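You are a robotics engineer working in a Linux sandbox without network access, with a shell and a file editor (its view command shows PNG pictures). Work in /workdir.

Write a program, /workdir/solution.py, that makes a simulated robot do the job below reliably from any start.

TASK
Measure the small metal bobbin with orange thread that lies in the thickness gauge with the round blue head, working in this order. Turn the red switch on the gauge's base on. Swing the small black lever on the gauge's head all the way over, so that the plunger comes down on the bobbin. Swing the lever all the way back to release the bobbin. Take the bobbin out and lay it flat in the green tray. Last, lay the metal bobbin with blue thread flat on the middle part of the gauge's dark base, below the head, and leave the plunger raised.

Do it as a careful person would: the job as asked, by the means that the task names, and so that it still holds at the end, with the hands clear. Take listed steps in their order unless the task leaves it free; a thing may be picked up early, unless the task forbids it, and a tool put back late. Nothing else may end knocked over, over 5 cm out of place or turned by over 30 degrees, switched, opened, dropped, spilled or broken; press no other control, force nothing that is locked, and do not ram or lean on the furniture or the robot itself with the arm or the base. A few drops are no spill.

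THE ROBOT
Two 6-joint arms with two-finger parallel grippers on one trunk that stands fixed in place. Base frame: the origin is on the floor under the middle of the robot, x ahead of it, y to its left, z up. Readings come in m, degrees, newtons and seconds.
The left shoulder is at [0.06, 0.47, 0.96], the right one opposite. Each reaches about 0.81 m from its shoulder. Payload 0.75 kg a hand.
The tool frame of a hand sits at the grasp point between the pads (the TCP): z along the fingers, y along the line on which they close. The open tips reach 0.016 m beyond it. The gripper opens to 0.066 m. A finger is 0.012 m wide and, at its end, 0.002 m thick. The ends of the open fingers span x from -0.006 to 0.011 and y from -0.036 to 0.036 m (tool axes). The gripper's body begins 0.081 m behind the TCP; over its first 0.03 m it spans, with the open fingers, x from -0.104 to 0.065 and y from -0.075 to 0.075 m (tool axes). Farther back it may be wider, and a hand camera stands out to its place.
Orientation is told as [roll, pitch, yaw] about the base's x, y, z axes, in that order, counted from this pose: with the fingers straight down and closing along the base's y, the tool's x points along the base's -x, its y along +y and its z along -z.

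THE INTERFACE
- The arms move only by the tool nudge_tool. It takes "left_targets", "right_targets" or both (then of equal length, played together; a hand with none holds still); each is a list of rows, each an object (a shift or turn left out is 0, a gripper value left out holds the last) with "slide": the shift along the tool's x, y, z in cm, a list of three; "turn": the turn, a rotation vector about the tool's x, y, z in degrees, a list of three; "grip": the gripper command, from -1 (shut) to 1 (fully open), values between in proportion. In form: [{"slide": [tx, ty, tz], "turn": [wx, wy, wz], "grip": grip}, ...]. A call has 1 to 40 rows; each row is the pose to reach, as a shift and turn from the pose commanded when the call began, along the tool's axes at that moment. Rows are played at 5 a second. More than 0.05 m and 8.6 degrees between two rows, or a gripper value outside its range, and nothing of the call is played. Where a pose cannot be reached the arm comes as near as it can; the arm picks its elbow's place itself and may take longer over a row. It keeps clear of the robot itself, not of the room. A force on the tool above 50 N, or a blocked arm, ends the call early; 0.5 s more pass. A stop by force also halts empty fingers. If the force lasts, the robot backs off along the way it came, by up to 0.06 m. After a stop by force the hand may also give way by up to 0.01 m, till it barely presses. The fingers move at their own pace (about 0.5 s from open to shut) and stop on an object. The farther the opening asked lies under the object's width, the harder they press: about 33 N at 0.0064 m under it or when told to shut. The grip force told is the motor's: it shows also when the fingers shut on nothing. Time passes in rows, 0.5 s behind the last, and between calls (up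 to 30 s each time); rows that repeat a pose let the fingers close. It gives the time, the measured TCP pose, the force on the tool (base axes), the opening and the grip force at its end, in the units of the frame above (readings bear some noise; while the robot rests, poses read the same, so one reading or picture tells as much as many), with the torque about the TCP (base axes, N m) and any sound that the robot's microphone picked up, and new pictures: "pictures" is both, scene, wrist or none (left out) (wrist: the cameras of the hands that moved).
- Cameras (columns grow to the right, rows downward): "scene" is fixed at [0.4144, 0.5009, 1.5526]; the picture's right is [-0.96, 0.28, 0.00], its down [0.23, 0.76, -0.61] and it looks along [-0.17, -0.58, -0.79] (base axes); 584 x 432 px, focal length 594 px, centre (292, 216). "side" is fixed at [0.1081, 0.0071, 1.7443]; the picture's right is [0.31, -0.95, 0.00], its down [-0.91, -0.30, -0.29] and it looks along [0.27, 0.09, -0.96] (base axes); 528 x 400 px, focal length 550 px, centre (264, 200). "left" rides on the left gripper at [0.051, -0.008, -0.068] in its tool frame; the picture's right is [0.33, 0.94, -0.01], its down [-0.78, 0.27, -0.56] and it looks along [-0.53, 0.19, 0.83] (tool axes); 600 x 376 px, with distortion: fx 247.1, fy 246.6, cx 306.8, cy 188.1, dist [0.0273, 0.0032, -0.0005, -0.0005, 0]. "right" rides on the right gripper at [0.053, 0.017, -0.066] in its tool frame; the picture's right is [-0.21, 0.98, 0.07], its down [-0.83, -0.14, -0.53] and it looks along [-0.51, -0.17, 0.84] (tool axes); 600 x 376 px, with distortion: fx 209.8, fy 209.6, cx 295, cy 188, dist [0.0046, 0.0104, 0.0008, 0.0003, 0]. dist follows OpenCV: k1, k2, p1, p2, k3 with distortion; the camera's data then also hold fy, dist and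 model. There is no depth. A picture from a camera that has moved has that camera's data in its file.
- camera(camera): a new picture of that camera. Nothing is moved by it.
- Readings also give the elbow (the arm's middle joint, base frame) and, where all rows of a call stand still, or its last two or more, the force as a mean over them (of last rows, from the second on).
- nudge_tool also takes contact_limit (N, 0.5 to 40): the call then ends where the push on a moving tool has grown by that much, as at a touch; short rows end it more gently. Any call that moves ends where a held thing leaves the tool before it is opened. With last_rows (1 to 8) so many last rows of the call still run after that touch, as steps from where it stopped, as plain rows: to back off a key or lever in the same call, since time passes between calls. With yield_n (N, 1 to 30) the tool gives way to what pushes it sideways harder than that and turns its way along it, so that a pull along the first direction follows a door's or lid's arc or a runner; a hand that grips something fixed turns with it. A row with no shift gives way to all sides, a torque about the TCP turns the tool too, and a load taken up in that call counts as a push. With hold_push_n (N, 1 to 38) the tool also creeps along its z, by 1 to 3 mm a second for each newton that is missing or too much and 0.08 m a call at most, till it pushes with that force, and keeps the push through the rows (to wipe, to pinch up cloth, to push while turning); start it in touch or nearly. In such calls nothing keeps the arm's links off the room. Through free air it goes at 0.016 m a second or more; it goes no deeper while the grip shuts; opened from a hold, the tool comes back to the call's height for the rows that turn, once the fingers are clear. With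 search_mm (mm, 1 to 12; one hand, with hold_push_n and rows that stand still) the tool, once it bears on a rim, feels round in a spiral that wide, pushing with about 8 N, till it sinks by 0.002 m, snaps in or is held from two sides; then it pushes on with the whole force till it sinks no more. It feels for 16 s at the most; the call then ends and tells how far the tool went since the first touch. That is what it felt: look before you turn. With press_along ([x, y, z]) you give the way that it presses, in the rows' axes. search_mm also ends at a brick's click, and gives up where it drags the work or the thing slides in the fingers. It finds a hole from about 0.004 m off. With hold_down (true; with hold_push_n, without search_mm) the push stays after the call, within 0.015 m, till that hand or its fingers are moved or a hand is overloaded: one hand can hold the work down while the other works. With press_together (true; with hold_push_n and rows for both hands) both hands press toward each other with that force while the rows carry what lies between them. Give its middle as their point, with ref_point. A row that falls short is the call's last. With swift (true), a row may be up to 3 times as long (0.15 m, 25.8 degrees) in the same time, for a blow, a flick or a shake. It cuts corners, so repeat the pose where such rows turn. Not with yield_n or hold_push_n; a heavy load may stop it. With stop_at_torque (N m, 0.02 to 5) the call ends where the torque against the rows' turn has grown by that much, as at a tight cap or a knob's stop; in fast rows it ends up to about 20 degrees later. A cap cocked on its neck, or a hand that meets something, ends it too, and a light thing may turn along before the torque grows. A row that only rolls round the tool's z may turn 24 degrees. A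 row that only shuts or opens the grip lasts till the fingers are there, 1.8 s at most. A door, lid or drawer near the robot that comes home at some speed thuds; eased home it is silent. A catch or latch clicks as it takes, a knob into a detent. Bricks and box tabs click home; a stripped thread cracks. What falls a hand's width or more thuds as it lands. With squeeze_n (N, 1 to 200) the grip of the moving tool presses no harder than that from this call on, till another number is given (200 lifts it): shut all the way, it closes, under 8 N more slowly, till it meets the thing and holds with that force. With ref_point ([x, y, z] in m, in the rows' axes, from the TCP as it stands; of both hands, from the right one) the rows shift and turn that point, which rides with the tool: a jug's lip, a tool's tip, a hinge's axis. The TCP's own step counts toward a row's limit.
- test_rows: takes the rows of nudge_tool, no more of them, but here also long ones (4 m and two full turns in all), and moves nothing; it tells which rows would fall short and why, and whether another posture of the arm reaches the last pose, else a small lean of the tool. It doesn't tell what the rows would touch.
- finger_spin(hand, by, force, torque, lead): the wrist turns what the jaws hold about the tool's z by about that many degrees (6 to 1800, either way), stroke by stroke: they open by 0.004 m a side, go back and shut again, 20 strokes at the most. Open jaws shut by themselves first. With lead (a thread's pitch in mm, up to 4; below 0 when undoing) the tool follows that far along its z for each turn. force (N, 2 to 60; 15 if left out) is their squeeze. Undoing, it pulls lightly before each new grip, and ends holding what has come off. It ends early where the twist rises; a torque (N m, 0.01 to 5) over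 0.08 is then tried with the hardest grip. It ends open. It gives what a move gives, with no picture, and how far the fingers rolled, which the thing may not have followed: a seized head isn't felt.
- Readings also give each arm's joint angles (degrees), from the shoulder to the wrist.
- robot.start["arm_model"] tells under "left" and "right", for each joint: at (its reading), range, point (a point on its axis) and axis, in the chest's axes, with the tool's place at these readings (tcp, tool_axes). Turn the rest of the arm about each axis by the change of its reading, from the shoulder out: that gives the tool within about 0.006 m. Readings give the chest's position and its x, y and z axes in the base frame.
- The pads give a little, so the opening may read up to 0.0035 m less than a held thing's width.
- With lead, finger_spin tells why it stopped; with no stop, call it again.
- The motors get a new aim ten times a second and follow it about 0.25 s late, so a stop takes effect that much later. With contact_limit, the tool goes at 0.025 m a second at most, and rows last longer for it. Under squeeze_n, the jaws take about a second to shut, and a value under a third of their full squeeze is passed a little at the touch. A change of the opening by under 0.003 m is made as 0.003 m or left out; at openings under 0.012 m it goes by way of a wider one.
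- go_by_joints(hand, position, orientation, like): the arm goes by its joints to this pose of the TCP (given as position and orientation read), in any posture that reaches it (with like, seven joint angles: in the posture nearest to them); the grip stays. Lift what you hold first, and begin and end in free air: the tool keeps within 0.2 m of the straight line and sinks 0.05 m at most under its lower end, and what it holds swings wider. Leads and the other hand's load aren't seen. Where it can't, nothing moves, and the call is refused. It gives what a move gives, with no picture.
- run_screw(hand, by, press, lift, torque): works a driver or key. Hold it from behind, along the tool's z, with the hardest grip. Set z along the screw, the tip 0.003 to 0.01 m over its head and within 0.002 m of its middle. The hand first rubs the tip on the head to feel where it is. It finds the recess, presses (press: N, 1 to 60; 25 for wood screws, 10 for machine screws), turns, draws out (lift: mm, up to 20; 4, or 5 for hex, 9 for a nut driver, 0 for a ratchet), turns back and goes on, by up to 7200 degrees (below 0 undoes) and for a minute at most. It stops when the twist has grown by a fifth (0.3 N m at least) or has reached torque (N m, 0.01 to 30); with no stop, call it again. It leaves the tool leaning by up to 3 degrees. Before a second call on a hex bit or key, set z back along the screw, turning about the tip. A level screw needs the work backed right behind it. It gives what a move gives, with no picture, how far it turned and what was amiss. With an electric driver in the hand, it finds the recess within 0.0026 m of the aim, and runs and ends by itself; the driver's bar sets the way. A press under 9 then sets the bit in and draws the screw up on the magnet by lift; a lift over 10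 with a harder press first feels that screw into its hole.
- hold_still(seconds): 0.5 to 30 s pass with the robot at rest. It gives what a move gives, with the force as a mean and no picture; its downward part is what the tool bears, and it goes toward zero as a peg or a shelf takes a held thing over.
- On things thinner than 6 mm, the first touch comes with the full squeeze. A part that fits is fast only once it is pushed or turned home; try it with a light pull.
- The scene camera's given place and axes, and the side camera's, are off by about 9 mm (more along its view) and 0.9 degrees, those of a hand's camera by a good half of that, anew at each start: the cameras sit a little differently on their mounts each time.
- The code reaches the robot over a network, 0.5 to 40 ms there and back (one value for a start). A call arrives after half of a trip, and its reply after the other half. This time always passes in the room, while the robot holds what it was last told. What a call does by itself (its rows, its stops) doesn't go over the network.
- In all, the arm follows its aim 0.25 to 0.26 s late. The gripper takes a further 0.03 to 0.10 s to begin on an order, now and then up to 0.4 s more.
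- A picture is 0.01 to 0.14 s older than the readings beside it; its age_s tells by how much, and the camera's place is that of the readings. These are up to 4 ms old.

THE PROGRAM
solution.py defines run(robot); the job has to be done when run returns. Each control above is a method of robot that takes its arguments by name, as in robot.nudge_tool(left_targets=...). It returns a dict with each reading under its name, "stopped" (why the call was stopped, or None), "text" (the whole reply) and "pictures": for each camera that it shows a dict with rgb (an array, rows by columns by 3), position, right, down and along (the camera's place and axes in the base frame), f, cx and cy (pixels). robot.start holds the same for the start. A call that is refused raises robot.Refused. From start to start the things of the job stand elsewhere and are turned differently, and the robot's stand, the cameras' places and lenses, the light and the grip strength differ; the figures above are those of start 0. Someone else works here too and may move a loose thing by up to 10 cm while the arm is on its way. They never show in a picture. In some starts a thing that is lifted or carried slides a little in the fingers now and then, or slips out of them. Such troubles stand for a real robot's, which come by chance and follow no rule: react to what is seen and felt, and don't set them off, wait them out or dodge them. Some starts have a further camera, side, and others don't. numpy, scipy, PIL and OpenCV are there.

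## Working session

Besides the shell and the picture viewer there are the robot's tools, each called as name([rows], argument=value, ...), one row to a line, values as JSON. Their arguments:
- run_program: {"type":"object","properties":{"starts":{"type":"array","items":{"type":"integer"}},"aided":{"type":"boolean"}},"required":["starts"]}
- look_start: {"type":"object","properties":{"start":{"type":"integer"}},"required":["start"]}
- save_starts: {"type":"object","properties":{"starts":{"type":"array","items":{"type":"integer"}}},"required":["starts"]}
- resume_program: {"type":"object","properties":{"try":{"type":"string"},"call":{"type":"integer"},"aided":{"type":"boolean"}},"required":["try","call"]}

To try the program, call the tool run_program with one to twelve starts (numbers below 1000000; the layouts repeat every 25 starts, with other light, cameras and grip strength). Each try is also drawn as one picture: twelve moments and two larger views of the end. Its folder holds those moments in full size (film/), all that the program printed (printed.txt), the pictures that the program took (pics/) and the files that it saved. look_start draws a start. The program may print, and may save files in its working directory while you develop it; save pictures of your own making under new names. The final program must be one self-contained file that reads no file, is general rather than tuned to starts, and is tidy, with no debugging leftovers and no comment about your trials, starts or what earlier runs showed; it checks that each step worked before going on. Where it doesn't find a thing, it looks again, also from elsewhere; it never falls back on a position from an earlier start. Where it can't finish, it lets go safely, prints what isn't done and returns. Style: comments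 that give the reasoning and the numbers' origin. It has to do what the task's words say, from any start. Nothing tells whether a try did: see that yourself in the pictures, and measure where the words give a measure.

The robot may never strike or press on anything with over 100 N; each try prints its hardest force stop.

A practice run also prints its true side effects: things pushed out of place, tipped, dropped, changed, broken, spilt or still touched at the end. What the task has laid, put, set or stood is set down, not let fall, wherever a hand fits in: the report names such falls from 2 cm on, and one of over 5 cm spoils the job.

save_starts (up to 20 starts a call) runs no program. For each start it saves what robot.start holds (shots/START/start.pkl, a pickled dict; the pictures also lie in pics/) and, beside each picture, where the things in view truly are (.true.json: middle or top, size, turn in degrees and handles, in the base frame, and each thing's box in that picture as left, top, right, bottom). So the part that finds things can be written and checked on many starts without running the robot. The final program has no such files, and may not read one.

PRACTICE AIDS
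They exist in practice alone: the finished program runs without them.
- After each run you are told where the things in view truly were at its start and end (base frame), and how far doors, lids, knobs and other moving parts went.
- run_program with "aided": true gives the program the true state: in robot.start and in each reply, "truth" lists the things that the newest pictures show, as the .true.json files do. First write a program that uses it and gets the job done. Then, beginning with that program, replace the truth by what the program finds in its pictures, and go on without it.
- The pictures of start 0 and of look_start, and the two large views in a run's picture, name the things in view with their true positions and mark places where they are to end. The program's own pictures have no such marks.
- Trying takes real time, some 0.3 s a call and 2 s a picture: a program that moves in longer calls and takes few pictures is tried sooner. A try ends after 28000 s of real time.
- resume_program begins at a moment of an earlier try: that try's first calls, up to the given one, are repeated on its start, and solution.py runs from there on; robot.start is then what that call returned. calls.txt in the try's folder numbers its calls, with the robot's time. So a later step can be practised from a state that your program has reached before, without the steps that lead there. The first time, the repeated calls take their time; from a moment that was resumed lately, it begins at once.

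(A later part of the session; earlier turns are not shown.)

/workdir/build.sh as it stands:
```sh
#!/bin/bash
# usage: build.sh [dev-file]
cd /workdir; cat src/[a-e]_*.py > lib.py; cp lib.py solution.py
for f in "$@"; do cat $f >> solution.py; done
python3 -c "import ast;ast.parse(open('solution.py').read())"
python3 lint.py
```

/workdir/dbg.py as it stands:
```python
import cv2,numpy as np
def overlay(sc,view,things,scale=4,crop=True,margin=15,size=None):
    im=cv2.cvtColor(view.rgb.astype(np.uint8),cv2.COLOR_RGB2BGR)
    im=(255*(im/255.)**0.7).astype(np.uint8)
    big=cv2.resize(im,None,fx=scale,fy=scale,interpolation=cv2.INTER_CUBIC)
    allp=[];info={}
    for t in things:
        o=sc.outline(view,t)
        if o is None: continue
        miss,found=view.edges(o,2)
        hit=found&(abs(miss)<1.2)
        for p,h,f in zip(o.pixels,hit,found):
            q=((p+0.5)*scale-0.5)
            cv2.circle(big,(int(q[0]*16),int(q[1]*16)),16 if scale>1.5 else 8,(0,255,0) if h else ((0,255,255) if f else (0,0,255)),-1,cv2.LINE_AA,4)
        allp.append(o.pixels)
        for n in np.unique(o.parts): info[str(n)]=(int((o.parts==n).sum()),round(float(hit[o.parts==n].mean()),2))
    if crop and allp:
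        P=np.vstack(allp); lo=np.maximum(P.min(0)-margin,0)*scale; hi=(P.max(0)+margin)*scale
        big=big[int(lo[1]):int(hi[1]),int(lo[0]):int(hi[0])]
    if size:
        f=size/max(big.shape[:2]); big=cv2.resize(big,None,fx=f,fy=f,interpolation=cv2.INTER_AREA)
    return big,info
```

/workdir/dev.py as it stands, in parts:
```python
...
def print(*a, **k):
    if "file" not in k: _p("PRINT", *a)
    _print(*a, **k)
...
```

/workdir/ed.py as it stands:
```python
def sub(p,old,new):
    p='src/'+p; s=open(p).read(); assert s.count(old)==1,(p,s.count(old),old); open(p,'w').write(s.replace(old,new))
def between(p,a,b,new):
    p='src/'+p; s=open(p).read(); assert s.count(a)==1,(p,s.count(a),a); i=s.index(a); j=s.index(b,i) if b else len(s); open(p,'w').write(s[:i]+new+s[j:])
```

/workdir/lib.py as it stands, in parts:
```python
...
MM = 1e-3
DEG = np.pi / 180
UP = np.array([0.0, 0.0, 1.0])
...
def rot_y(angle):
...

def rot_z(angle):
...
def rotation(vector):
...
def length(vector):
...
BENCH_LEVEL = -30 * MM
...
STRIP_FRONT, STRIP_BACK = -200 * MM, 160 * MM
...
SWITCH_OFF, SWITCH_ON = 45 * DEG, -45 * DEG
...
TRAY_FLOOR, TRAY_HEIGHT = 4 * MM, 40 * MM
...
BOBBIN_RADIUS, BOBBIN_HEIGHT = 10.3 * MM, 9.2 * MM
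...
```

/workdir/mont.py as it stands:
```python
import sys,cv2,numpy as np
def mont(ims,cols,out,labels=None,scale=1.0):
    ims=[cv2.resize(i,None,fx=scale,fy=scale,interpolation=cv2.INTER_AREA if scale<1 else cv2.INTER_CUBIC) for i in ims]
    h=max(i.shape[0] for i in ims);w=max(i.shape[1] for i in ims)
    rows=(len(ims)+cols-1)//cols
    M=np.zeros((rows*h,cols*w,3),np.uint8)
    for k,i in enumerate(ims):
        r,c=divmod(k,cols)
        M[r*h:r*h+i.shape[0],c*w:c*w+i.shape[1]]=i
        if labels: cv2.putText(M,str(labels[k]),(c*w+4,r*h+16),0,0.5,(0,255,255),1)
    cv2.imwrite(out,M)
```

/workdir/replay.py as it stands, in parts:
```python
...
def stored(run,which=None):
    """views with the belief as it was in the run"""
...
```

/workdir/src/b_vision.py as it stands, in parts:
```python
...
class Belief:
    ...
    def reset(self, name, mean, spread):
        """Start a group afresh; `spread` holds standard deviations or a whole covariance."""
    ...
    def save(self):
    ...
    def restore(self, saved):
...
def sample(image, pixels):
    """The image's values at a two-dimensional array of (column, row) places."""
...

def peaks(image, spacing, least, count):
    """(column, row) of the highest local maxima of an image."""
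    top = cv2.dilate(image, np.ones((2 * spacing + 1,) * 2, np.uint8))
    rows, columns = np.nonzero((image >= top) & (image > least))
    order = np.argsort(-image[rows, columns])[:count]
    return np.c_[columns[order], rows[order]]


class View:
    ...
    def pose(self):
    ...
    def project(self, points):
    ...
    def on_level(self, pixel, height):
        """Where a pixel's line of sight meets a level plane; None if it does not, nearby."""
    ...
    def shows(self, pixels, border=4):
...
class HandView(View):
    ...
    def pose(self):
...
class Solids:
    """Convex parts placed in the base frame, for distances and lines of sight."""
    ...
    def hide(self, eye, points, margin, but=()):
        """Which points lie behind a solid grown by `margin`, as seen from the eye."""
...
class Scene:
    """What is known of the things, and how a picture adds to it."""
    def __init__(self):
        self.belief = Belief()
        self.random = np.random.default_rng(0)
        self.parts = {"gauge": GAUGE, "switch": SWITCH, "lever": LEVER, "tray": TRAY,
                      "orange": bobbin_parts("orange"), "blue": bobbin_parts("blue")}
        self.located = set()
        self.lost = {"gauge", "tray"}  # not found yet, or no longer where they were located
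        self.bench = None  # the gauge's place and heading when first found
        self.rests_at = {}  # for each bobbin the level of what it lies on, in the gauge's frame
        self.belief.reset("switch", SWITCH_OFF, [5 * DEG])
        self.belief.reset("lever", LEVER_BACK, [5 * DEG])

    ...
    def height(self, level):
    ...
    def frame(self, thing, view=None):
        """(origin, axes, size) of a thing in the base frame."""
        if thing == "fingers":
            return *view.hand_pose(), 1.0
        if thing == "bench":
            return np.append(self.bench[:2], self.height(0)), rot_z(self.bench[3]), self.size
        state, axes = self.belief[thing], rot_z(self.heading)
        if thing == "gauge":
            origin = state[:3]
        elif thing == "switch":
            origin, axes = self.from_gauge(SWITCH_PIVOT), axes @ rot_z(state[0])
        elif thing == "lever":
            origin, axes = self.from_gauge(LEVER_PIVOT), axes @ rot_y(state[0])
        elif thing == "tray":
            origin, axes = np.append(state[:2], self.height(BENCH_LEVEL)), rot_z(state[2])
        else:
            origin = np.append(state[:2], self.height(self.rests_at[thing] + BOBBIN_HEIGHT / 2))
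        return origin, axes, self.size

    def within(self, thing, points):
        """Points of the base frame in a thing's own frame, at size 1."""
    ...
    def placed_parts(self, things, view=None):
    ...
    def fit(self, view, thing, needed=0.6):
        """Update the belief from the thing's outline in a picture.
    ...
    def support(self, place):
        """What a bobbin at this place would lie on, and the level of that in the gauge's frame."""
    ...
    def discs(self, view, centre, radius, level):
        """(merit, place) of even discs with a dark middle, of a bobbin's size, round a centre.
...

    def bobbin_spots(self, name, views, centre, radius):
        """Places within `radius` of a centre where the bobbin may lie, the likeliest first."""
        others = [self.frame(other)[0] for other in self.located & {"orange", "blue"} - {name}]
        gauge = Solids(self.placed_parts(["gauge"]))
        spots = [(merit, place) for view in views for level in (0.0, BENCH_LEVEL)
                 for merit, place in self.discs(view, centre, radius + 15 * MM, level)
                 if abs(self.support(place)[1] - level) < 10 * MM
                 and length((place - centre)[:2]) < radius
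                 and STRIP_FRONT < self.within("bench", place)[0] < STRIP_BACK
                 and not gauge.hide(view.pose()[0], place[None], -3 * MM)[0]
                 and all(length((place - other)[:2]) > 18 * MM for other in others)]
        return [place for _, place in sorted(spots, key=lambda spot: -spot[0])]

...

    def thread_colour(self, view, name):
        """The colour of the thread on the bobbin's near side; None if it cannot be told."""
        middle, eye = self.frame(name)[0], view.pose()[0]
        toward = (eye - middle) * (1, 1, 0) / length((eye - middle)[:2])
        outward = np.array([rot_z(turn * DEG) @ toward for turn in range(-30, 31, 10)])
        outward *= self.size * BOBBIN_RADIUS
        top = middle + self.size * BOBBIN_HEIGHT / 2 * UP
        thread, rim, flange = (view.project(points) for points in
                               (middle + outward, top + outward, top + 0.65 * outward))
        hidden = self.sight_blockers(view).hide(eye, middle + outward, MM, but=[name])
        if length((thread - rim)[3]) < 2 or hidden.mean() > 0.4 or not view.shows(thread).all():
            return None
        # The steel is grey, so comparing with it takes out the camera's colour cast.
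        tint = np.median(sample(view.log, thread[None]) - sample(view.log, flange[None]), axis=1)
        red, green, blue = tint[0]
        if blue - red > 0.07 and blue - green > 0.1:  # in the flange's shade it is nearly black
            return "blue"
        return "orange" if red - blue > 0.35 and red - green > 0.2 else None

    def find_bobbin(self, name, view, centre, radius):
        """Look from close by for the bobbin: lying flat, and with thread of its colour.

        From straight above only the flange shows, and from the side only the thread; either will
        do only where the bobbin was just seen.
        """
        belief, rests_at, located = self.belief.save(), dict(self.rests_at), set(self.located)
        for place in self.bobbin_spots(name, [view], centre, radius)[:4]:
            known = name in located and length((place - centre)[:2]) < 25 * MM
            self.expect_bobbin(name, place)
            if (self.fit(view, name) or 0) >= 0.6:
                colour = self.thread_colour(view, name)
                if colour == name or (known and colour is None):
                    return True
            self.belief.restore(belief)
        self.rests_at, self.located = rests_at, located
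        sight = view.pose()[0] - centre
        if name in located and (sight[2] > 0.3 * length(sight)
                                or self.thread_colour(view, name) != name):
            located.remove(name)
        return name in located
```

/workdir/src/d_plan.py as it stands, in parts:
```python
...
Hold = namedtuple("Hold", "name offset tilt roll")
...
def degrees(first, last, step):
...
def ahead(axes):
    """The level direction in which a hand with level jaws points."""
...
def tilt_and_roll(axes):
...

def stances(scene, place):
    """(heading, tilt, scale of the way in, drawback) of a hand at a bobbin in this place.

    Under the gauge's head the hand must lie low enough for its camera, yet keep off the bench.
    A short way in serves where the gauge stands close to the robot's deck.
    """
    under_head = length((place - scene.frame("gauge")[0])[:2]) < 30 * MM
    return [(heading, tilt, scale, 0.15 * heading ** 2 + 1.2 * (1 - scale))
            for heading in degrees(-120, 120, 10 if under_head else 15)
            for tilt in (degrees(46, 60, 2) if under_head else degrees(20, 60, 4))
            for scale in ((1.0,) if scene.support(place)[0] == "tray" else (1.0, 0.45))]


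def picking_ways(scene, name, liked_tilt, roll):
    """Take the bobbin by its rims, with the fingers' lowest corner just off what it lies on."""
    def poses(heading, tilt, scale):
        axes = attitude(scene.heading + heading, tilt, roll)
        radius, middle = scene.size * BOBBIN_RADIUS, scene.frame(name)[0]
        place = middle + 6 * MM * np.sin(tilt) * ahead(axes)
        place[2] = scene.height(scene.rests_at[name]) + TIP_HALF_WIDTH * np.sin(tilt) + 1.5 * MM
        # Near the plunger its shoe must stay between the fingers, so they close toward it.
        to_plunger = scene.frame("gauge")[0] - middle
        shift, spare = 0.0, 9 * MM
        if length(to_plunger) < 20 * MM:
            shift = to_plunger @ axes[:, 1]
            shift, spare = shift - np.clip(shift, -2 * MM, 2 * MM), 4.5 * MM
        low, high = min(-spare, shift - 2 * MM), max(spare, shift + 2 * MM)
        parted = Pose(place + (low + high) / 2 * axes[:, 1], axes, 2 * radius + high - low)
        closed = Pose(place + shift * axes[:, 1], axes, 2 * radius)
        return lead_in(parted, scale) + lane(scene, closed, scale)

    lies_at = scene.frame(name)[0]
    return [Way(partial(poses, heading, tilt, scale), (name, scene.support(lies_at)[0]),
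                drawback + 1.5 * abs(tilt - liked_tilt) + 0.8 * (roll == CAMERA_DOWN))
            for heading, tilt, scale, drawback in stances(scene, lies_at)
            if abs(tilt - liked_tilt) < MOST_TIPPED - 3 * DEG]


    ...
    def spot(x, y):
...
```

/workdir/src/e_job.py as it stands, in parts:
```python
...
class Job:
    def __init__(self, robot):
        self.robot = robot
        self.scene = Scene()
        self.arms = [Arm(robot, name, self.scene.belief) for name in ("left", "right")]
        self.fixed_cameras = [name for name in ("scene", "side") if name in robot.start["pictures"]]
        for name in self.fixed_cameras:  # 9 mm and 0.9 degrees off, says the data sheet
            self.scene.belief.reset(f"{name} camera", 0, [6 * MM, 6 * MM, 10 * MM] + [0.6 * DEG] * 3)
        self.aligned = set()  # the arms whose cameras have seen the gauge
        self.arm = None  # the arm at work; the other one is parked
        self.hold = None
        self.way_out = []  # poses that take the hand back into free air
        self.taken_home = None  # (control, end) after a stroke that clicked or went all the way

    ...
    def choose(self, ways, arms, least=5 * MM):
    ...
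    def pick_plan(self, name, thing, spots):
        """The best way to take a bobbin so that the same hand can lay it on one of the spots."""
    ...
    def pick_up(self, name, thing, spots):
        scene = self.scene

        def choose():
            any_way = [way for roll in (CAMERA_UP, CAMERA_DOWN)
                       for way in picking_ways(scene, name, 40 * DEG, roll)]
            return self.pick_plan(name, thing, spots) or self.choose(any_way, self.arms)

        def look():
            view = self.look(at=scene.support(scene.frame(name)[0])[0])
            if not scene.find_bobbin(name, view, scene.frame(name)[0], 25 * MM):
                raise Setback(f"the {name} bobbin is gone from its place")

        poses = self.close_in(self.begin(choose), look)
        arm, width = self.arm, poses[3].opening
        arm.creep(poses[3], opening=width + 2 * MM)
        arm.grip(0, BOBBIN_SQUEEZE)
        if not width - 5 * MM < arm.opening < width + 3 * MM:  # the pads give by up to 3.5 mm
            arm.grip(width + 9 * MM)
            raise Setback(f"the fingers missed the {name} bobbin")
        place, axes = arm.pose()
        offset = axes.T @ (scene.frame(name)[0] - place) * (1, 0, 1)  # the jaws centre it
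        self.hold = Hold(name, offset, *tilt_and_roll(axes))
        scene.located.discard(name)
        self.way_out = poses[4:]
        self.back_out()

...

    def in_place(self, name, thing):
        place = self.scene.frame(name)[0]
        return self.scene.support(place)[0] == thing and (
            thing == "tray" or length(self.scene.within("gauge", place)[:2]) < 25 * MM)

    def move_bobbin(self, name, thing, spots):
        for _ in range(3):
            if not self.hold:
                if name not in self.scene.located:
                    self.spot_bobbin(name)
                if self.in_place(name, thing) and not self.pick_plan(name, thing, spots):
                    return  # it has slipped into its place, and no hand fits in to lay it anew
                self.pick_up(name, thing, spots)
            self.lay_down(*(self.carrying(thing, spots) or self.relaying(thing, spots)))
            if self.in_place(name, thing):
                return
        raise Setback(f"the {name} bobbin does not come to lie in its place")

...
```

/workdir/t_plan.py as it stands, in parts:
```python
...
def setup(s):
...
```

run_program(starts=[300,301,302,305,308,315], aided=true)

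```text
start 300: the program ran to its end; ended at 475 s after 148 calls; force stops 0; side effects: none; picture: runs/017_start300/film.png
truly, at the start (base frame, m): thickness gauge power switch middle [0.421, -0.008, 0.775], turned to 0.0 degrees (shut 0.0, open 90.0); thickness gauge lift lever middle [0.432, 0.072, 0.913], turned to 70.0 degrees (shut 0.0, open 70.0); bobbin middle [0.44, 0.038, 0.768], turned -175.0 degrees; green work tray top [0.496, -0.172, 0.74], turned 1.0 degrees; bobbin middle [0.33, 0.174, 0.74], turned -54.0 degrees; thickness gauge anvil top [0.44, 0.038, 0.764], turned -85.0 degrees; thickness gauge plunger middle [0.44, 0.031, 0.819], slid to 0.0183 (shut 0.0, open 0.019); thickness gauge middle [0.463, 0.033, 0.842], turned -85.0 degrees; work tray middle [0.496, -0.172, 0.754], turned 1.0 degrees
truly, at the end (base frame, m): thickness gauge power switch middle [0.421, -0.008, 0.775], turned to 0.0 degrees (shut 0.0, open 90.0); thickness gauge lift lever middle [0.432, 0.072, 0.913], turned to 70.0 degrees (shut 0.0, open 70.0); bobbin middle [0.497, -0.171, 0.744], turned 171.0 degrees; green work tray top [0.496, -0.172, 0.74], turned 1.0 degrees; bobbin middle [0.44, 0.031, 0.768], turned -129.0 degrees; thickness gauge anvil top [0.44, 0.038, 0.764], turned -85.0 degrees
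truly, parts that move: thickness gauge power switch turns from 0 (shut) to 90 (open) degrees: 0 at the start, 0 to 0 on the way, 0 at the end; thickness gauge lift lever turns from 0 (shut) to 70 (open) degrees: 70 at the start, 70 to 70 on the way, 70 at the end; thickness gauge plunger slides from 0 (shut) to 19 (open) mm: 18.3 at the start, 18.2 to 18.3 on the way, 18.2 at the end; multimeter range dial turns from 0 (shut) to 120 (open) degrees: 0 at the start, 0 to 0 on the way, 0 at the end; cooling fan rotor turns from 0 (shut) to 360 (open) degrees: 0 at the start, 0 to 0 on the way, 0 at the end; snap press lever turns from 0 (shut) to 55 (open) degrees: -0 at the start, -0 to -0 on the way, -0 at the end; snap press ram slides from 0 (shut) to 28 (open) mm: -0 at the start, -0 to -0 on the way, -0 at the end
Starting the step over: held thing left the tool.
Starting the step over: the orange bobbin slipped out of the fingers.
Starting the step over: the blue bobbin is gone from its place.
Starting the step over: held thing left the tool.
Starting the step over: the blue bobbin slipped out of the fingers.
Done.

start 301: the program ran to its end; ended at 898 s after 208 calls; force stops 0; side effects: bobbin was dropped, not set down; bobbin doesn't lie flat; bobbin was let fall 6 cm into its place; picture: runs/017_start301/film.png
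truly, at the start (base frame, m): thickness gauge power switch middle [0.443, -0.251, 0.871], turned to 0.0 degrees (shut 0.0, open 90.0); thickness gauge lift lever middle [0.47, -0.165, 1.025], turned to 70.0 degrees (shut 0.0, open 70.0); bobbin middle [0.473, -0.204, 0.864], turned 175.0 degrees; green work tray top [0.414, -0.534, 0.832], turned 66.0 degrees; bobbin middle [0.42, -0.034, 0.833], turned 13.0 degrees; thickness gauge anvil top [0.473, -0.204, 0.859], turned -95.0 degrees; thickness gauge plunger middle [0.472, -0.212, 0.921], slid to 0.0204 (shut 0.0, open 0.022); thickness gauge middle [0.498, -0.214, 0.947], turned -95.0 degrees
truly, at the end (base frame, m): thickness gauge power switch middle [0.443, -0.251, 0.871], turned to 0.0 degrees (shut 0.0, open 90.0); thickness gauge lift lever middle [0.47, -0.165, 1.025], turned to 70.0 degrees (shut 0.0, open 70.0); bobbin middle [0.441, -0.287, 0.839], turned 174.0 degrees; green work tray top [0.414, -0.534, 0.832], turned 66.0 degrees; bobbin middle [0.42, -0.034, 0.833], turned 13.0 degrees; thickness gauge anvil top [0.473, -0.204, 0.859], turned -95.0 degrees; work tray middle [0.414, -0.534, 0.849], turned 66.0 degrees; thickness gauge plunger middle [0.472, -0.212, 0.921], slid to 0.0203 (shut 0.0, open 0.022)
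truly, parts that move: thickness gauge power switch turns from 0 (shut) to 90 (open) degrees: 0 at the start, 0 to 0 on the way, 0 at the end; thickness gauge lift lever turns from 0 (shut) to 70 (open) degrees: 70 at the start, 70 to 70 on the way, 70 at the end; thickness gauge plunger slides from 0 (shut) to 22 (open) mm: 20.4 at the start, 20.3 to 20.4 on the way, 20.3 at the end; multimeter range dial turns from 0 (shut) to 120 (open) degrees: 0 at the start, 0 to 0 on the way, 0 at the end; fuses drawer slides from 0 (shut) to 337 (open) mm: 0 at the start, 0 to 0 on the way, 0 at the end; snap press lever turns from 0 (shut) to 55 (open) degrees: -0 at the start, -0 to -0 on the way, -0 at the end; cooling fan rotor turns from 0 (shut) to 360 (open) degrees: -0 at the start, -0 to -0 on the way, -0 at the end; snap press ram slides from 0 (shut) to 31 (open) mm: -0 at the start, -0 to -0 on the way, -0 at the end
Starting the step over: held thing left the tool.
Starting the step over: the orange bobbin slipped out of the fingers.
Starting the step over: the orange bobbin is not to be seen lying flat.
Starting the step over: the orange bobbin is not to be seen lying flat.
Starting the step over: the orange bobbin is not to be seen lying flat.
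Starting the step over: the orange bobbin is not to be seen lying flat.
Starting the step over: the orange bobbin is not to be seen lying flat.
Starting the step over: the orange bobbin is not to be seen lying flat.
Not done: lay the orange bobbin in the tray; lay the blue bobbin on the gauge

start 302: the program ran to its end; ended at 462 s after 148 calls; force stops 0; side effects: none; picture: runs/017_start302/film.png
truly, at the start (base frame, m): thickness gauge power switch middle [0.481, -0.042, 0.784], turned to 0.0 degrees (shut 0.0, open 90.0); thickness gauge lift lever middle [0.503, 0.037, 0.924], turned to 70.0 degrees (shut 0.0, open 70.0); bobbin middle [0.507, 0.002, 0.777], turned 177.0 degrees; green work tray top [0.47, -0.172, 0.748], turned -78.0 degrees; bobbin middle [0.428, 0.186, 0.749], turned 44.0 degrees; thickness gauge anvil top [0.507, 0.002, 0.773], turned -93.0 degrees; thickness gauge plunger middle [0.506, -0.005, 0.829], slid to 0.0186 (shut 0.0, open 0.02); work tray middle [0.47, -0.172, 0.763], turned -78.0 degrees; thickness gauge middle [0.53, -0.006, 0.852], turned -93.0 degrees
truly, at the end (base frame, m): thickness gauge power switch middle [0.481, -0.042, 0.784], turned to 0.0 degrees (shut 0.0, open 90.0); thickness gauge lift lever middle [0.503, 0.037, 0.924], turned to 70.0 degrees (shut 0.0, open 70.0); bobbin middle [0.473, -0.171, 0.753], turned 179.0 degrees; green work tray top [0.47, -0.172, 0.748], turned -78.0 degrees; bobbin middle [0.505, -0.005, 0.777], turned 9.0 degrees; thickness gauge anvil top [0.507, 0.002, 0.773], turned -93.0 degrees
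truly, parts that move: thickness gauge power switch turns from 0 (shut) to 90 (open) degrees: 0 at the start, 0 to 0 on the way, 0 at the end; thickness gauge lift lever turns from 0 (shut) to 70 (open) degrees: 70 at the start, 70 to 70 on the way, 70 at the end; thickness gauge plunger slides from 0 (shut) to 20 (open) mm: 18.6 at the start, 18.5 to 18.6 on the way, 18.5 at the end; multimeter range dial turns from 0 (shut) to 120 (open) degrees: 0 at the start, 0 to 0 on the way, 0 at the end; snap press lever turns from 0 (shut) to 55 (open) degrees: -0 at the start, -0 to -0 on the way, -0 at the end; fuses drawer slides from 0 (shut) to 307 (open) mm: 0 at the start, 0 to 0 on the way, 0 at the end
Starting the step over: held thing left the tool.
Starting the step over: the orange bobbin slipped out of the fingers.
Starting the step over: things do not stand where the move was planned for.
Starting the step over: the blue bobbin is gone from its place.
Starting the step over: held thing left the tool.
Starting the step over: the blue bobbin slipped out of the fingers.
Done.

start 305: the program ran to its end; ended at 343 s after 123 calls; force stops 0; side effects: none; picture: runs/017_start305/film.png
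truly, at the start (base frame, m): thickness gauge power switch middle [0.393, -0.049, 0.876], turned to 0.0 degrees (shut 0.0, open 90.0); thickness gauge lift lever middle [0.407, 0.041, 1.033], turned to 70.0 degrees (shut 0.0, open 70.0); bobbin middle [0.416, 0.003, 0.869], turned -176.0 degrees; green work tray top [0.442, -0.207, 0.837], turned -14.0 degrees; bobbin middle [0.299, 0.076, 0.837], turned 107.0 degrees; thickness gauge anvil top [0.416, 0.003, 0.864], turned -86.0 degrees; thread cone middle [0.589, 0.638, 0.901], turned -179.0 degrees; work tray middle [0.442, -0.207, 0.854], turned -14.0 degrees; bobbin middle [0.6, 0.481, 0.842], turned 115.0 degrees; bobbin middle [0.597, 0.523, 0.842], turned 84.0 degrees; bobbin middle [0.603, 0.439, 0.842], turned -121.0 degrees; bobbin tray middle [0.6, 0.481, 0.842], turned -84.0 degrees; snap stud middle [0.589, 0.336, 0.843], turned -176.0 degrees
truly, at the end (base frame, m): 
truly, parts that move: thickness gauge power switch turns from 0 (shut) to 90 (open) degrees: 0 at the start, 0 to 0 on the way, 0 at the end; thickness gauge lift lever turns from 0 (shut) to 70 (open) degrees: 70 at the start, 70 to 70 on the way, 70 at the end; thickness gauge plunger slides from 0 (shut) to 22 (open) mm: 20.8 at the start, 20.8 to 20.8 on the way, 20.8 at the end; needles drawer slides from 0 (shut) to 344 (open) mm: 0 at the start, 0 to 0 on the way, 0 at the end; multimeter range dial turns from 0 (shut) to 120 (open) degrees: 0 at the start, 0 to 0 on the way, 0 at the end; fuses drawer slides from 0 (shut) to 344 (open) mm: 0 at the start, 0 to 0 on the way, 0 at the end
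Starting the step over: held thing left the tool.
Starting the step over: the orange bobbin slipped out of the fingers.
Starting the step over: the blue bobbin is gone from its place.
Starting the step over: held thing left the tool.
Done.

start 308: the program ran to its end; ended at 322 s after 122 calls; force stops 0; side effects: none; picture: runs/017_start308/film.png
truly, at the start (base frame, m): thickness gauge power switch middle [0.562, -0.027, 0.811], turned to 0.0 degrees (shut 0.0, open 90.0); thickness gauge lift lever middle [0.576, 0.056, 0.955], turned to 70.0 degrees (shut 0.0, open 70.0); bobbin middle [0.584, 0.02, 0.804], turned -177.0 degrees; green work tray top [0.581, -0.264, 0.774], turned -74.0 degrees; bobbin middle [0.451, 0.146, 0.775], turned -89.0 degrees; thickness gauge anvil top [0.584, 0.02, 0.799], turned -87.0 degrees; thickness gauge plunger middle [0.584, 0.013, 0.857], slid to 0.0191 (shut 0.0, open 0.02)
truly, at the end (base frame, m): thickness gauge power switch middle [0.562, -0.027, 0.811], turned to 0.1 degrees (shut 0.0, open 90.0); thickness gauge lift lever middle [0.576, 0.056, 0.955], turned to 70.0 degrees (shut 0.0, open 70.0); bobbin middle [0.578, -0.265, 0.779], turned 137.0 degrees; green work tray top [0.581, -0.264, 0.774], turned -74.0 degrees; bobbin middle [0.584, 0.012, 0.804], turned -139.0 degrees; thickness gauge anvil top [0.584, 0.02, 0.799], turned -87.0 degrees
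truly, parts that move: thickness gauge power switch turns from 0 (shut) to 90 (open) degrees: 0 at the start, 0 to 0.1 on the way, 0.1 at the end; thickness gauge lift lever turns from 0 (shut) to 70 (open) degrees: 70 at the start, 70 to 70 on the way, 70 at the end; thickness gauge plunger slides from 0 (shut) to 20 (open) mm: 19.1 at the start, 18.9 to 19.1 on the way, 18.9 at the end; multimeter range dial turns from 0 (shut) to 120 (open) degrees: 0 at the start, 0 to 0 on the way, 0 at the end; needles drawer slides from 0 (shut) to 316 (open) mm: 0 at the start, 0 to 0 on the way, 0 at the end; fuses drawer slides from 0 (shut) to 316 (open) mm: 0 at the start, 0 to 0 on the way, 0 at the end; cooling fan rotor turns from 0 (shut) to 360 (open) degrees: -0 at the start, -0 to -0 on the way, -0 at the end
Starting the step over: held thing left the tool.
Starting the step over: the orange bobbin slipped out of the fingers.
Starting the step over: things do not stand where the move was planned for.
Starting the step over: the blue bobbin is gone from its place.
Starting the step over: held thing left the tool.
Done.

start 315: the program ran to its end; ended at 1128 s after 225 calls; force stops 0; side effects: bobbin doesn't lie flat; bobbin was let fall 5 cm into its place; picture: runs/017_start315/film.png
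truly, at the start (base frame, m): thickness gauge power switch middle [0.37, -0.196, 0.864], turned to 0.0 degrees (shut 0.0, open 90.0); thickness gauge lift lever middle [0.391, -0.11, 1.017], turned to 70.0 degrees (shut 0.0, open 70.0); bobbin middle [0.396, -0.148, 0.857], turned 179.0 degrees; green work tray top [0.384, -0.356, 0.826], turned -135.0 degrees; bobbin middle [0.39, 0.036, 0.826], turned 121.0 degrees; thickness gauge anvil top [0.396, -0.148, 0.852], turned -91.0 degrees; thickness gauge plunger middle [0.396, -0.156, 0.914], slid to 0.0203 (shut 0.0, open 0.022); thickness gauge middle [0.422, -0.157, 0.94], turned -91.0 degrees; work tray middle [0.384, -0.356, 0.842], turned -135.0 degrees; thread cone middle [0.621, 0.453, 0.888], turned 176.0 degrees
truly, at the end (base frame, m): thickness gauge power switch middle [0.37, -0.196, 0.864], turned to 0.0 degrees (shut 0.0, open 90.0); thickness gauge lift lever middle [0.391, -0.11, 1.017], turned to 70.0 degrees (shut 0.0, open 70.0); bobbin middle [0.371, -0.304, 0.837], turned 81.0 degrees; green work tray top [0.384, -0.356, 0.826], turned -135.0 degrees; bobbin middle [0.39, 0.036, 0.826], turned 121.0 degrees; thickness gauge anvil top [0.396, -0.148, 0.852], turned -91.0 degrees; work tray middle [0.384, -0.356, 0.842], turned -135.0 degrees; thickness gauge plunger middle [0.396, -0.156, 0.914], slid to 0.0202 (shut 0.0, open 0.022)
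truly, parts that move: thickness gauge power switch turns from 0 (shut) to 90 (open) degrees: 0 at the start, 0 to 0 on the way, 0 at the end; thickness gauge lift lever turns from 0 (shut) to 70 (open) degrees: 70 at the start, 70 to 70 on the way, 70 at the end; thickness gauge plunger slides from 0 (shut) to 22 (open) mm: 20.3 at the start, 20.2 to 20.3 on the way, 20.2 at the end; multimeter range dial turns from 0 (shut) to 120 (open) degrees: 0 at the start, 0 to 0 on the way, 0 at the end; cooling fan rotor turns from 0 (shut) to 360 (open) degrees: 0 at the start, 0 to 0 on the way, 0 at the end; snap press lever turns from 0 (shut) to 55 (open) degrees: -0 at the start, -0 to -0 on the way, -0 at the end; snap press ram slides from 0 (shut) to 31 (open) mm: -0 at the start, -0 to -0 on the way, -0 at the end; fuses drawer slides from 0 (shut) to 335 (open) mm: 0 at the start, 0 to 0 on the way, 0 at the end
Starting the step over: held thing left the tool.
Starting the step over: the orange bobbin slipped out of the fingers.
Starting the step over: the orange bobbin is not to be seen lying flat.
Starting the step over: the orange bobbin is not to be seen lying flat.
Starting the step over: the orange bobbin is not to be seen lying flat.
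Starting the step over: the orange bobbin is not to be seen lying flat.
Starting the step over: the orange bobbin is not to be seen lying flat.
Starting the step over: the orange bobbin is not to be seen lying flat.
Not done: lay the orange bobbin in the tray; lay the blue bobbin on the gauge
```

```bash
cd /workdir && export OMP_NUM_THREADS=1 && grep -H FAULT runs/017*/dev.txt | cut -c10-; cat > t_moved.py <<'EOF'
from t_plan import *
import re,glob
for d in sys.argv[1:]:
    s=int(d.split('start')[1]); j=setup(s%25); t=j.scene.within('gauge',j.scene.frame('blue')[0])[:2]*1000
    m=re.findall(r'bobbin blue \S+ \(array\(\[(.*?)\]',open(d+'/dev.txt').read())
    if m: print(s,[round(length(np.array(eval('['+x+']'))[:2]-t)) for x in m[:3]],end='; ')
EOF
python3 t_moved.py runs/01[0-36]*
```

```text
start300/dev.txt:[34] FAULT moved tray 66 286
start300/dev.txt:[35] FAULT slip orange [  48.8 -247.9   39.2]
start300/dev.txt:[75] FAULT moved blue 77 13
start300/dev.txt:[102] FAULT slip blue [-106.9  160.1   28.6]
start301/dev.txt:[33] FAULT moved tray 54 20
start301/dev.txt:[34] FAULT slip orange [-17.  -67.6  45.2]
start302/dev.txt:[42] FAULT slip orange [-54.    2.3  29. ]
start302/dev.txt:[63] FAULT moved tray 53 340
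start302/dev.txt:[84] FAULT moved blue 96 119
start302/dev.txt:[114] FAULT slip blue [-63.6  27.3  39.4]
start305/dev.txt:[37] FAULT moved tray 50 177
start305/dev.txt:[38] FAULT slip orange [-38.7 -57.3  44.2]
start305/dev.txt:[75] FAULT moved blue 45 147
start305/dev.txt:[105] FAULT slip blue [-0.4  0.5 10.1]
start308/dev.txt:[31] FAULT slip orange [-60.4  -8.9  35.8]
start308/dev.txt:[51] FAULT moved tray 71 67
start308/dev.txt:[73] FAULT moved blue 83 87
start308/dev.txt:[103] FAULT slip blue [-26.3   5.1  11.8]
start315/dev.txt:[38] FAULT moved tray 66 267
start315/dev.txt:[39] FAULT slip orange [  -8.7 -149.1   36.6]
2 [6, 7, 7]; 5 [36, 35, 35]; 10 [0, 1, 1]; 11 [30, 31, 31]; 13 [2, 1, 1]; 19 [2, 3, 1]; 20 [3, 3, 3]; 4 [5, 6, 5]; 0 [8, 9, 9]; 1 [6, 7, 7]; 11 [35, 35, 35]; 112 [4, 4, 4]; 114 [5, 5, 5]; 115 [2, 2, 2]; 116 [1, 2, 3]; 3 [4, 3, 5]; 6 [2, 3, 3]; 7 [2, 2, 2]; 8 [11, 12, 12]; 204 [2, 3, 3]; 209 [5, 6, 6]; 211 [1, 0, 1]; 213 [3, 4, 4]; 217 [2, 2, 2]; 218 [1, 1, 2]; 221 [5, 3, 2]; 222 [0, 2, 2]; 223 [2, 1, 1]; 224 [8, 8, 7]; 
```

```bash
cd /workdir && export OMP_NUM_THREADS=1 && cat > t_x.py <<'EOF'
from replay import *
ims=[];lab=[]
for run,P in (('017_start301',(0.441,-0.287,0.839)),('017_start315',(0.371,-0.304,0.837))):
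  n=0
  for i,j,v,rep in stored(run):
    if i<40: continue
    p=v.project(np.array([P]))[0]
    if v.shows(p,20) and n<5:
        n+=1; im=cv2.getRectSubPix(cv2.cvtColor(v.rgb.astype(np.uint8),cv2.COLOR_RGB2BGR),(120,120),tuple(map(float,p))); ims.append(cv2.resize(im,None,fx=3,fy=3,interpolation=cv2.INTER_CUBIC)); lab.append(i)
mont(ims,5,'pics/m1.jpg',lab)
EOF
python3 t_x.py
```

```text
(no output)
```

View /workdir/pics/m1.jpg

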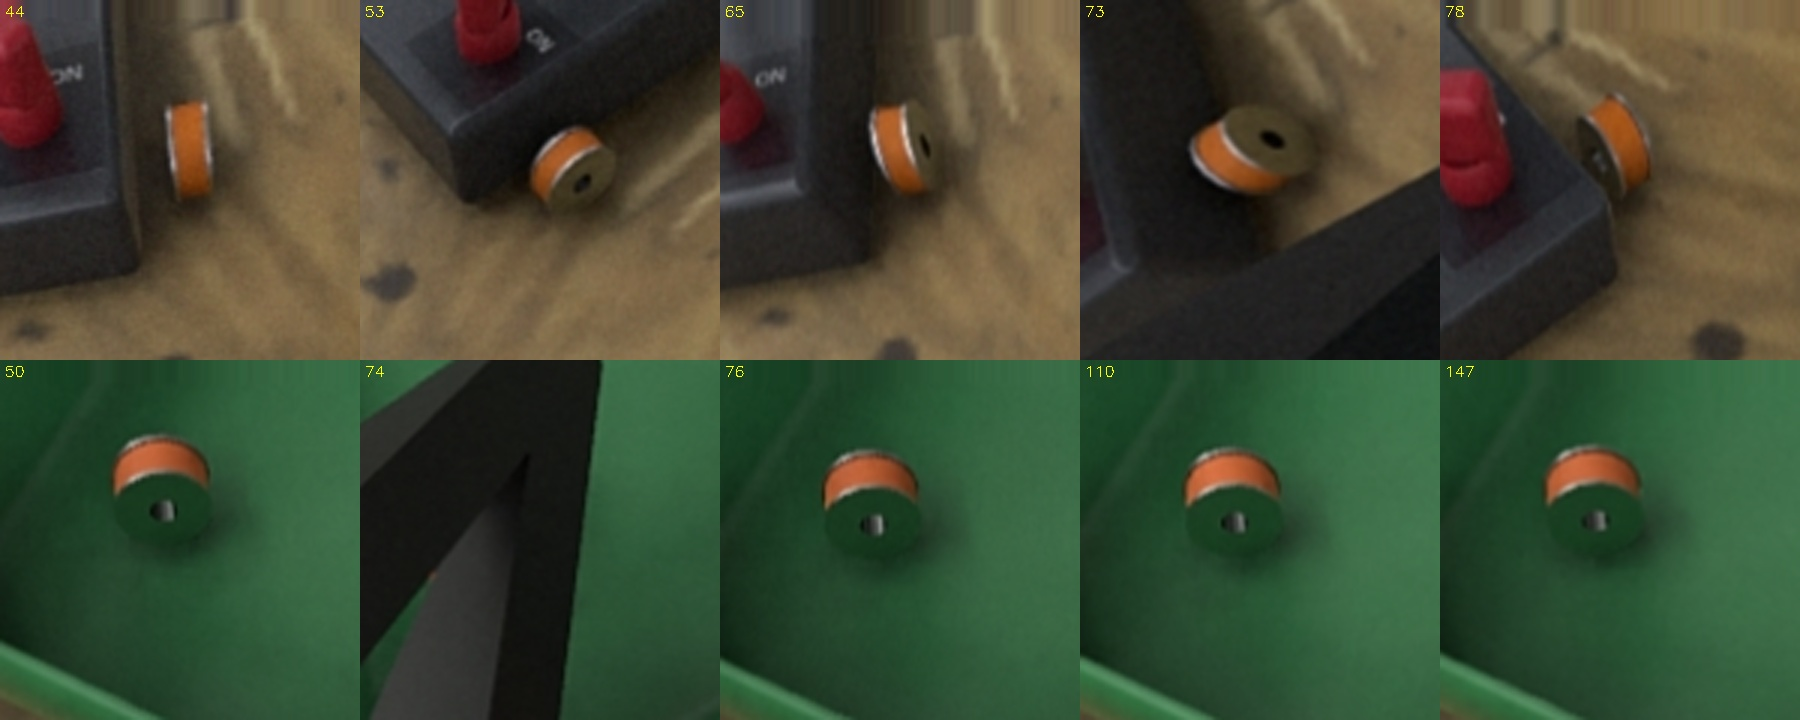

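```bash
cd /workdir && export OMP_NUM_THREADS=1 && python3 - <<'EOF'
from ed import *
sub('b_vision.py','''def peaks(image''','''def is_thread(name, colours):
    """Bluer than the gauge's head, or between the colours of the wood and of the switch."""
    red, green, blue = np.moveaxis(colours, -1, 0)
    if name == "blue":
        return (blue - red > 0.3) & (blue - green > 0.2)
    return (np.abs(red - green - 0.68) < 0.27) & (green - blue > 0.1)


def peaks(image''')
sub('b_vision.py','''        self.belief.reset("switch", SWITCH_OFF''','''        self.on_rim = {}  # for a bobbin that stands on its rim, the heading of its bore
        self.belief.reset("switch", SWITCH_OFF''')
sub('b_vision.py','''        else:
            origin = np.append(state[:2], self.height(self.rests_at[thing] + BOBBIN_HEIGHT / 2))''','''        elif thing in self.on_rim:
            origin = np.append(state[:2], self.height(self.rests_at[thing] + BOBBIN_RADIUS))
            axes = rot_z(self.on_rim[thing]) @ rot_y(np.pi / 2)
        else:
            origin = np.append(state[:2], self.height(self.rests_at[thing] + BOBBIN_HEIGHT / 2))''')
between('b_vision.py','    def bobbin_spots(','    def thread_colour(','''    def has_room_for(self, name, view, place, level):
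        """Whether a bobbin seen at this place could rest there, on that level."""
        others = [self.frame(other)[0] for other in self.located & {"orange", "blue"} - {name}]
        gauge = Solids(self.placed_parts(["gauge"]))
        return (abs(self.support(place)[1] - level) < 10 * MM
                and STRIP_FRONT < self.within("bench", place)[0] < STRIP_BACK
                and not gauge.hide(view.pose()[0], place[None], -3 * MM)[0]
                and all(length((place - other)[:2]) > 18 * MM for other in others))

    def bobbin_spots(self, name, views, centre, radius):
        """Places within `radius` of a centre where the bobbin may lie, the likeliest first."""
        spots = [(merit, place) for view in views for level in (0.0, BENCH_LEVEL)
                 for merit, place in self.discs(view, centre, radius + 15 * MM, level)
                 if length((place - centre)[:2]) < radius
                 and self.has_room_for(name, view, place, level)]
        return [place for _, place in sorted(spots, key=lambda spot: -spot[0])]

    def expect_bobbin(self, name, place):
        self.rests_at[name] = self.support(place)[1]
        self.located.add(name)
        self.on_rim.pop(name, None)
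        self.belief.reset(name, place[:2], [5 * MM] * 2)

''')
between('b_vision.py','    def find_bobbin(',None,'''    def band_fit(self, view, thread, near):
        """(merit, middle, heading) of the upright band near a place that best covers the thread."""
        ticks = np.arange(-9, 9.1, 1.5) * MM
        middles = np.array([near + (x, y, 0) for x in ticks for y in ticks])
        fits = []
        for heading in np.arange(0, 180, 6) * DEG:
            bore = rot_z(heading)[:, 0]
            facing = np.cross(bore, np.cross(view.pose()[0] - near, bore))
            facing *= self.size * BOBBIN_RADIUS / length(facing)
            arc = np.array([rotation(turn * DEG * bore) @ facing for turn in range(-75, 76, 15)])
            on, off = (
                sum(sample(thread, view.project(middles[:, None] + arc + side * along * bore))
                    for side in (-1, 1)).mean(axis=1) / 2 for along in (2.7 * MM, 5.5 * MM))
            fits += zip(on - off, middles, itertools.repeat(heading))
        return max(fits, key=lambda fit: fit[0])

    def find_on_rim(self, name, view, centre, radius):
        """After a fall a bobbin may stand on its rim; its flanges then mirror the ground."""
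        thread = is_thread(name, view.log)
        _, _, stats, pixels = cv2.connectedComponentsWithStats(thread.astype(np.uint8))
        for pixel in pixels[1:][stats[1:, cv2.CC_STAT_AREA] > 30]:
            for level in (0.0, BENCH_LEVEL + TRAY_FLOOR, BENCH_LEVEL):
                near = view.on_level(pixel, self.height(level + BOBBIN_RADIUS))
                if (near is None or length((near - centre)[:2]) > radius
                        or self.support(near)[1] != level
                        or not self.has_room_for(name, view, near, level)):
                    continue
                merit, middle, heading = self.band_fit(view, thread.astype(np.float32), near)
                if merit > 0.7:
                    self.expect_bobbin(name, middle)
                    self.on_rim[name] = heading
                    return True
        return False

    def find_bobbin(self, name, view, centre, radius):
        """Look from close by for the bobbin with thread of this colour.

        From straight above only the flange shows, and from the side only the thread; either will
        do only where the bobbin was just seen.
        """
        belief = self.belief.save()
        rests_at, on_rim, located = dict(self.rests_at), dict(self.on_rim), set(self.located)
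        for place in self.bobbin_spots(name, [view], centre, radius)[:4]:
            known = name in located - set(on_rim) and length((place - centre)[:2]) < 25 * MM
            self.expect_bobbin(name, place)
            if (self.fit(view, name) or 0) >= 0.6:
                colour = self.thread_colour(view, name)
                if colour == name or (known and colour is None):
                    return True
            self.belief.restore(belief)
        self.rests_at, self.on_rim, self.located = rests_at, on_rim, located
        sight = view.pose()[0] - centre
        if (name in located - set(on_rim) and sight[2] < 0.3 * length(sight)
                and self.thread_colour(view, name) == name):
            return True
        located.discard(name)
        return self.find_on_rim(name, view, centre, radius)
''')
sub('d_plan.py','''def stances(scene, place):''','''def stances(scene, place, bore=None):''')
sub('d_plan.py','''    A short way in serves where the gauge stands close to the robot's deck.
    """
    under_head = length((place - scene.frame("gauge")[0])[:2]) < 30 * MM
    return [(heading, tilt, scale, 0.15 * heading ** 2 + 1.2 * (1 - scale))
            for heading in degrees(-120, 120, 10 if under_head else 15)
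''','''    A short way in serves where the gauge stands close to the robot's deck. At a bobbin on its
    rim, the hand must head along the `bore`.
    """
    under_head = length((place - scene.frame("gauge")[0])[:2]) < 30 * MM
    headings = degrees(-120, 120, 10 if under_head else 15)
    if bore is not None:
        headings = (bore - scene.heading) % np.pi - np.array([0, np.pi])
    return [(heading, tilt, scale, 0.15 * heading ** 2 + 1.2 * (1 - scale)) for heading in headings
''')
sub('d_plan.py','''        # Near the plunger its shoe''','''        if name in scene.on_rim:
            place = middle + 7 * MM * axes[:, 2]
        # Near the plunger its shoe''')
sub('d_plan.py','in stances(scene, lies_at)','in stances(scene, lies_at, scene.on_rim.get(name))')
sub('e_job.py','''        self.hold = Hold(name, offset, *tilt_and_roll(axes))
''','''        if name in scene.on_rim:  # a quarter turn about the jaws' line will bring it level
            axes = rotation(np.pi / 2 * np.cross(UP, ahead(axes))) @ axes
        self.hold = Hold(name, offset, *tilt_and_roll(axes))
''')
sub('e_job.py','''            return self.pick_plan(name, thing, spots) or self.choose(any_way, self.arms)''','''            direct = name not in scene.on_rim and self.pick_plan(name, thing, spots)
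            return direct or self.choose(any_way, self.arms)''')
between('e_job.py','    def in_place(','    def move_bobbin(','''    def in_place(self, name, thing):
        """Whether the bobbin lies flat in the tray, or on the middle of the gauge's base."""
        scene = self.scene
        place = scene.frame(name)[0]
        return (name not in scene.on_rim and scene.support(place)[0] == thing
                and (thing == "tray" or length(scene.within("gauge", place)[:2]) < 25 * MM))

''')
sub('e_job.py','''            self.scene.belief.reset(f"{name} camera", 0, [6 * MM, 6 * MM, 10 * MM] + [0.6 * DEG] * 3)''','''            self.scene.belief.reset(f"{name} camera", 0, [0.006, 0.006, 0.01] + [0.6 * DEG] * 3)''')
EOF
./build.sh dev.py; cat > t_x.py <<'EOF'
from replay import *
old=Scene.band_fit
M=[]
def bf(s,*a):
    r=old(s,*a); M.append(round(float(r[0]),2)); return r
Scene.band_fit=bf
for run,P in (('017_start301',(0.441,-0.287,0.839)),('017_start315',(0.371,-0.304,0.837))):
  n=0
  for i,j,v,rep in stored(run):
    if i<40: continue
    p=v.project(np.array([P]))[0]
    if v.shows(p,20) and n<7:
        n+=1; M.clear(); r=j.scene.find_bobbin('orange',v,np.array(P),0.2); print(run,i,r,M,r and (j.scene.frame('orange')[0]-P)*1000,r and j.scene.on_rim.get('orange',np.nan)/DEG)
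for run in ('016_start209','016_start213','016_start217','016_start222','016_start204','016_start211'):
  out={}
  for name in ('orange','blue'):
    M.clear()
    for i,j,v,rep in stored(run):
      if name in j.scene.located: j.scene.find_on_rim(name,v,j.scene.frame(name)[0],0.2)
    out[name]=sorted(M)[-4:]
  print(run,out)
EOF
python3 t_x.py
```

```text
unused [] long []
017_start301 44 True [0.78] [ 6.35 -3.99 -0.01] 84.0
017_start301 53 False [0.6] False False
017_start301 65 True [0.76] [ 7.97 -4.92  1.44] 78.0
017_start301 73 False [0.67] False False
017_start301 78 True [0.82] [ 7.05 -4.58  1.34] 84.0
017_start301 87 True [0.78] [ 8.2  -3.84  1.37] 84.0
017_start301 93 True [0.74] [ 6.94 -3.79  1.68] 84.0
017_start315 50 True [0.71] [15.81  1.65 -1.96] 174.0
017_start315 74 False [] False False
017_start315 76 False [0.64] False False
017_start315 110 False [0.62] False False
017_start315 147 False [0.67] False False
017_start315 164 False [] False False
017_start315 170 False [0.67] False False
016_start209 {'orange': [0.21, 0.24], 'blue': [0.14, 0.18, 0.26]}
016_start213 {'orange': [0.35, 0.36, 0.37, 0.44], 'blue': [0.19, 0.22, 0.22, 0.3]}
016_start217 {'orange': [0.27, 0.29, 0.37, 0.37], 'blue': [0.24, 0.25, 0.27, 0.28]}
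016_start222 {'orange': [0.23, 0.26], 'blue': [0.2, 0.21, 0.27, 0.28]}
016_start204 {'orange': [0.14, 0.16, 0.19], 'blue': [0.3]}
016_start211 {'orange': [0.34, 0.35, 0.35, 0.35], 'blue': [0.26]}
```

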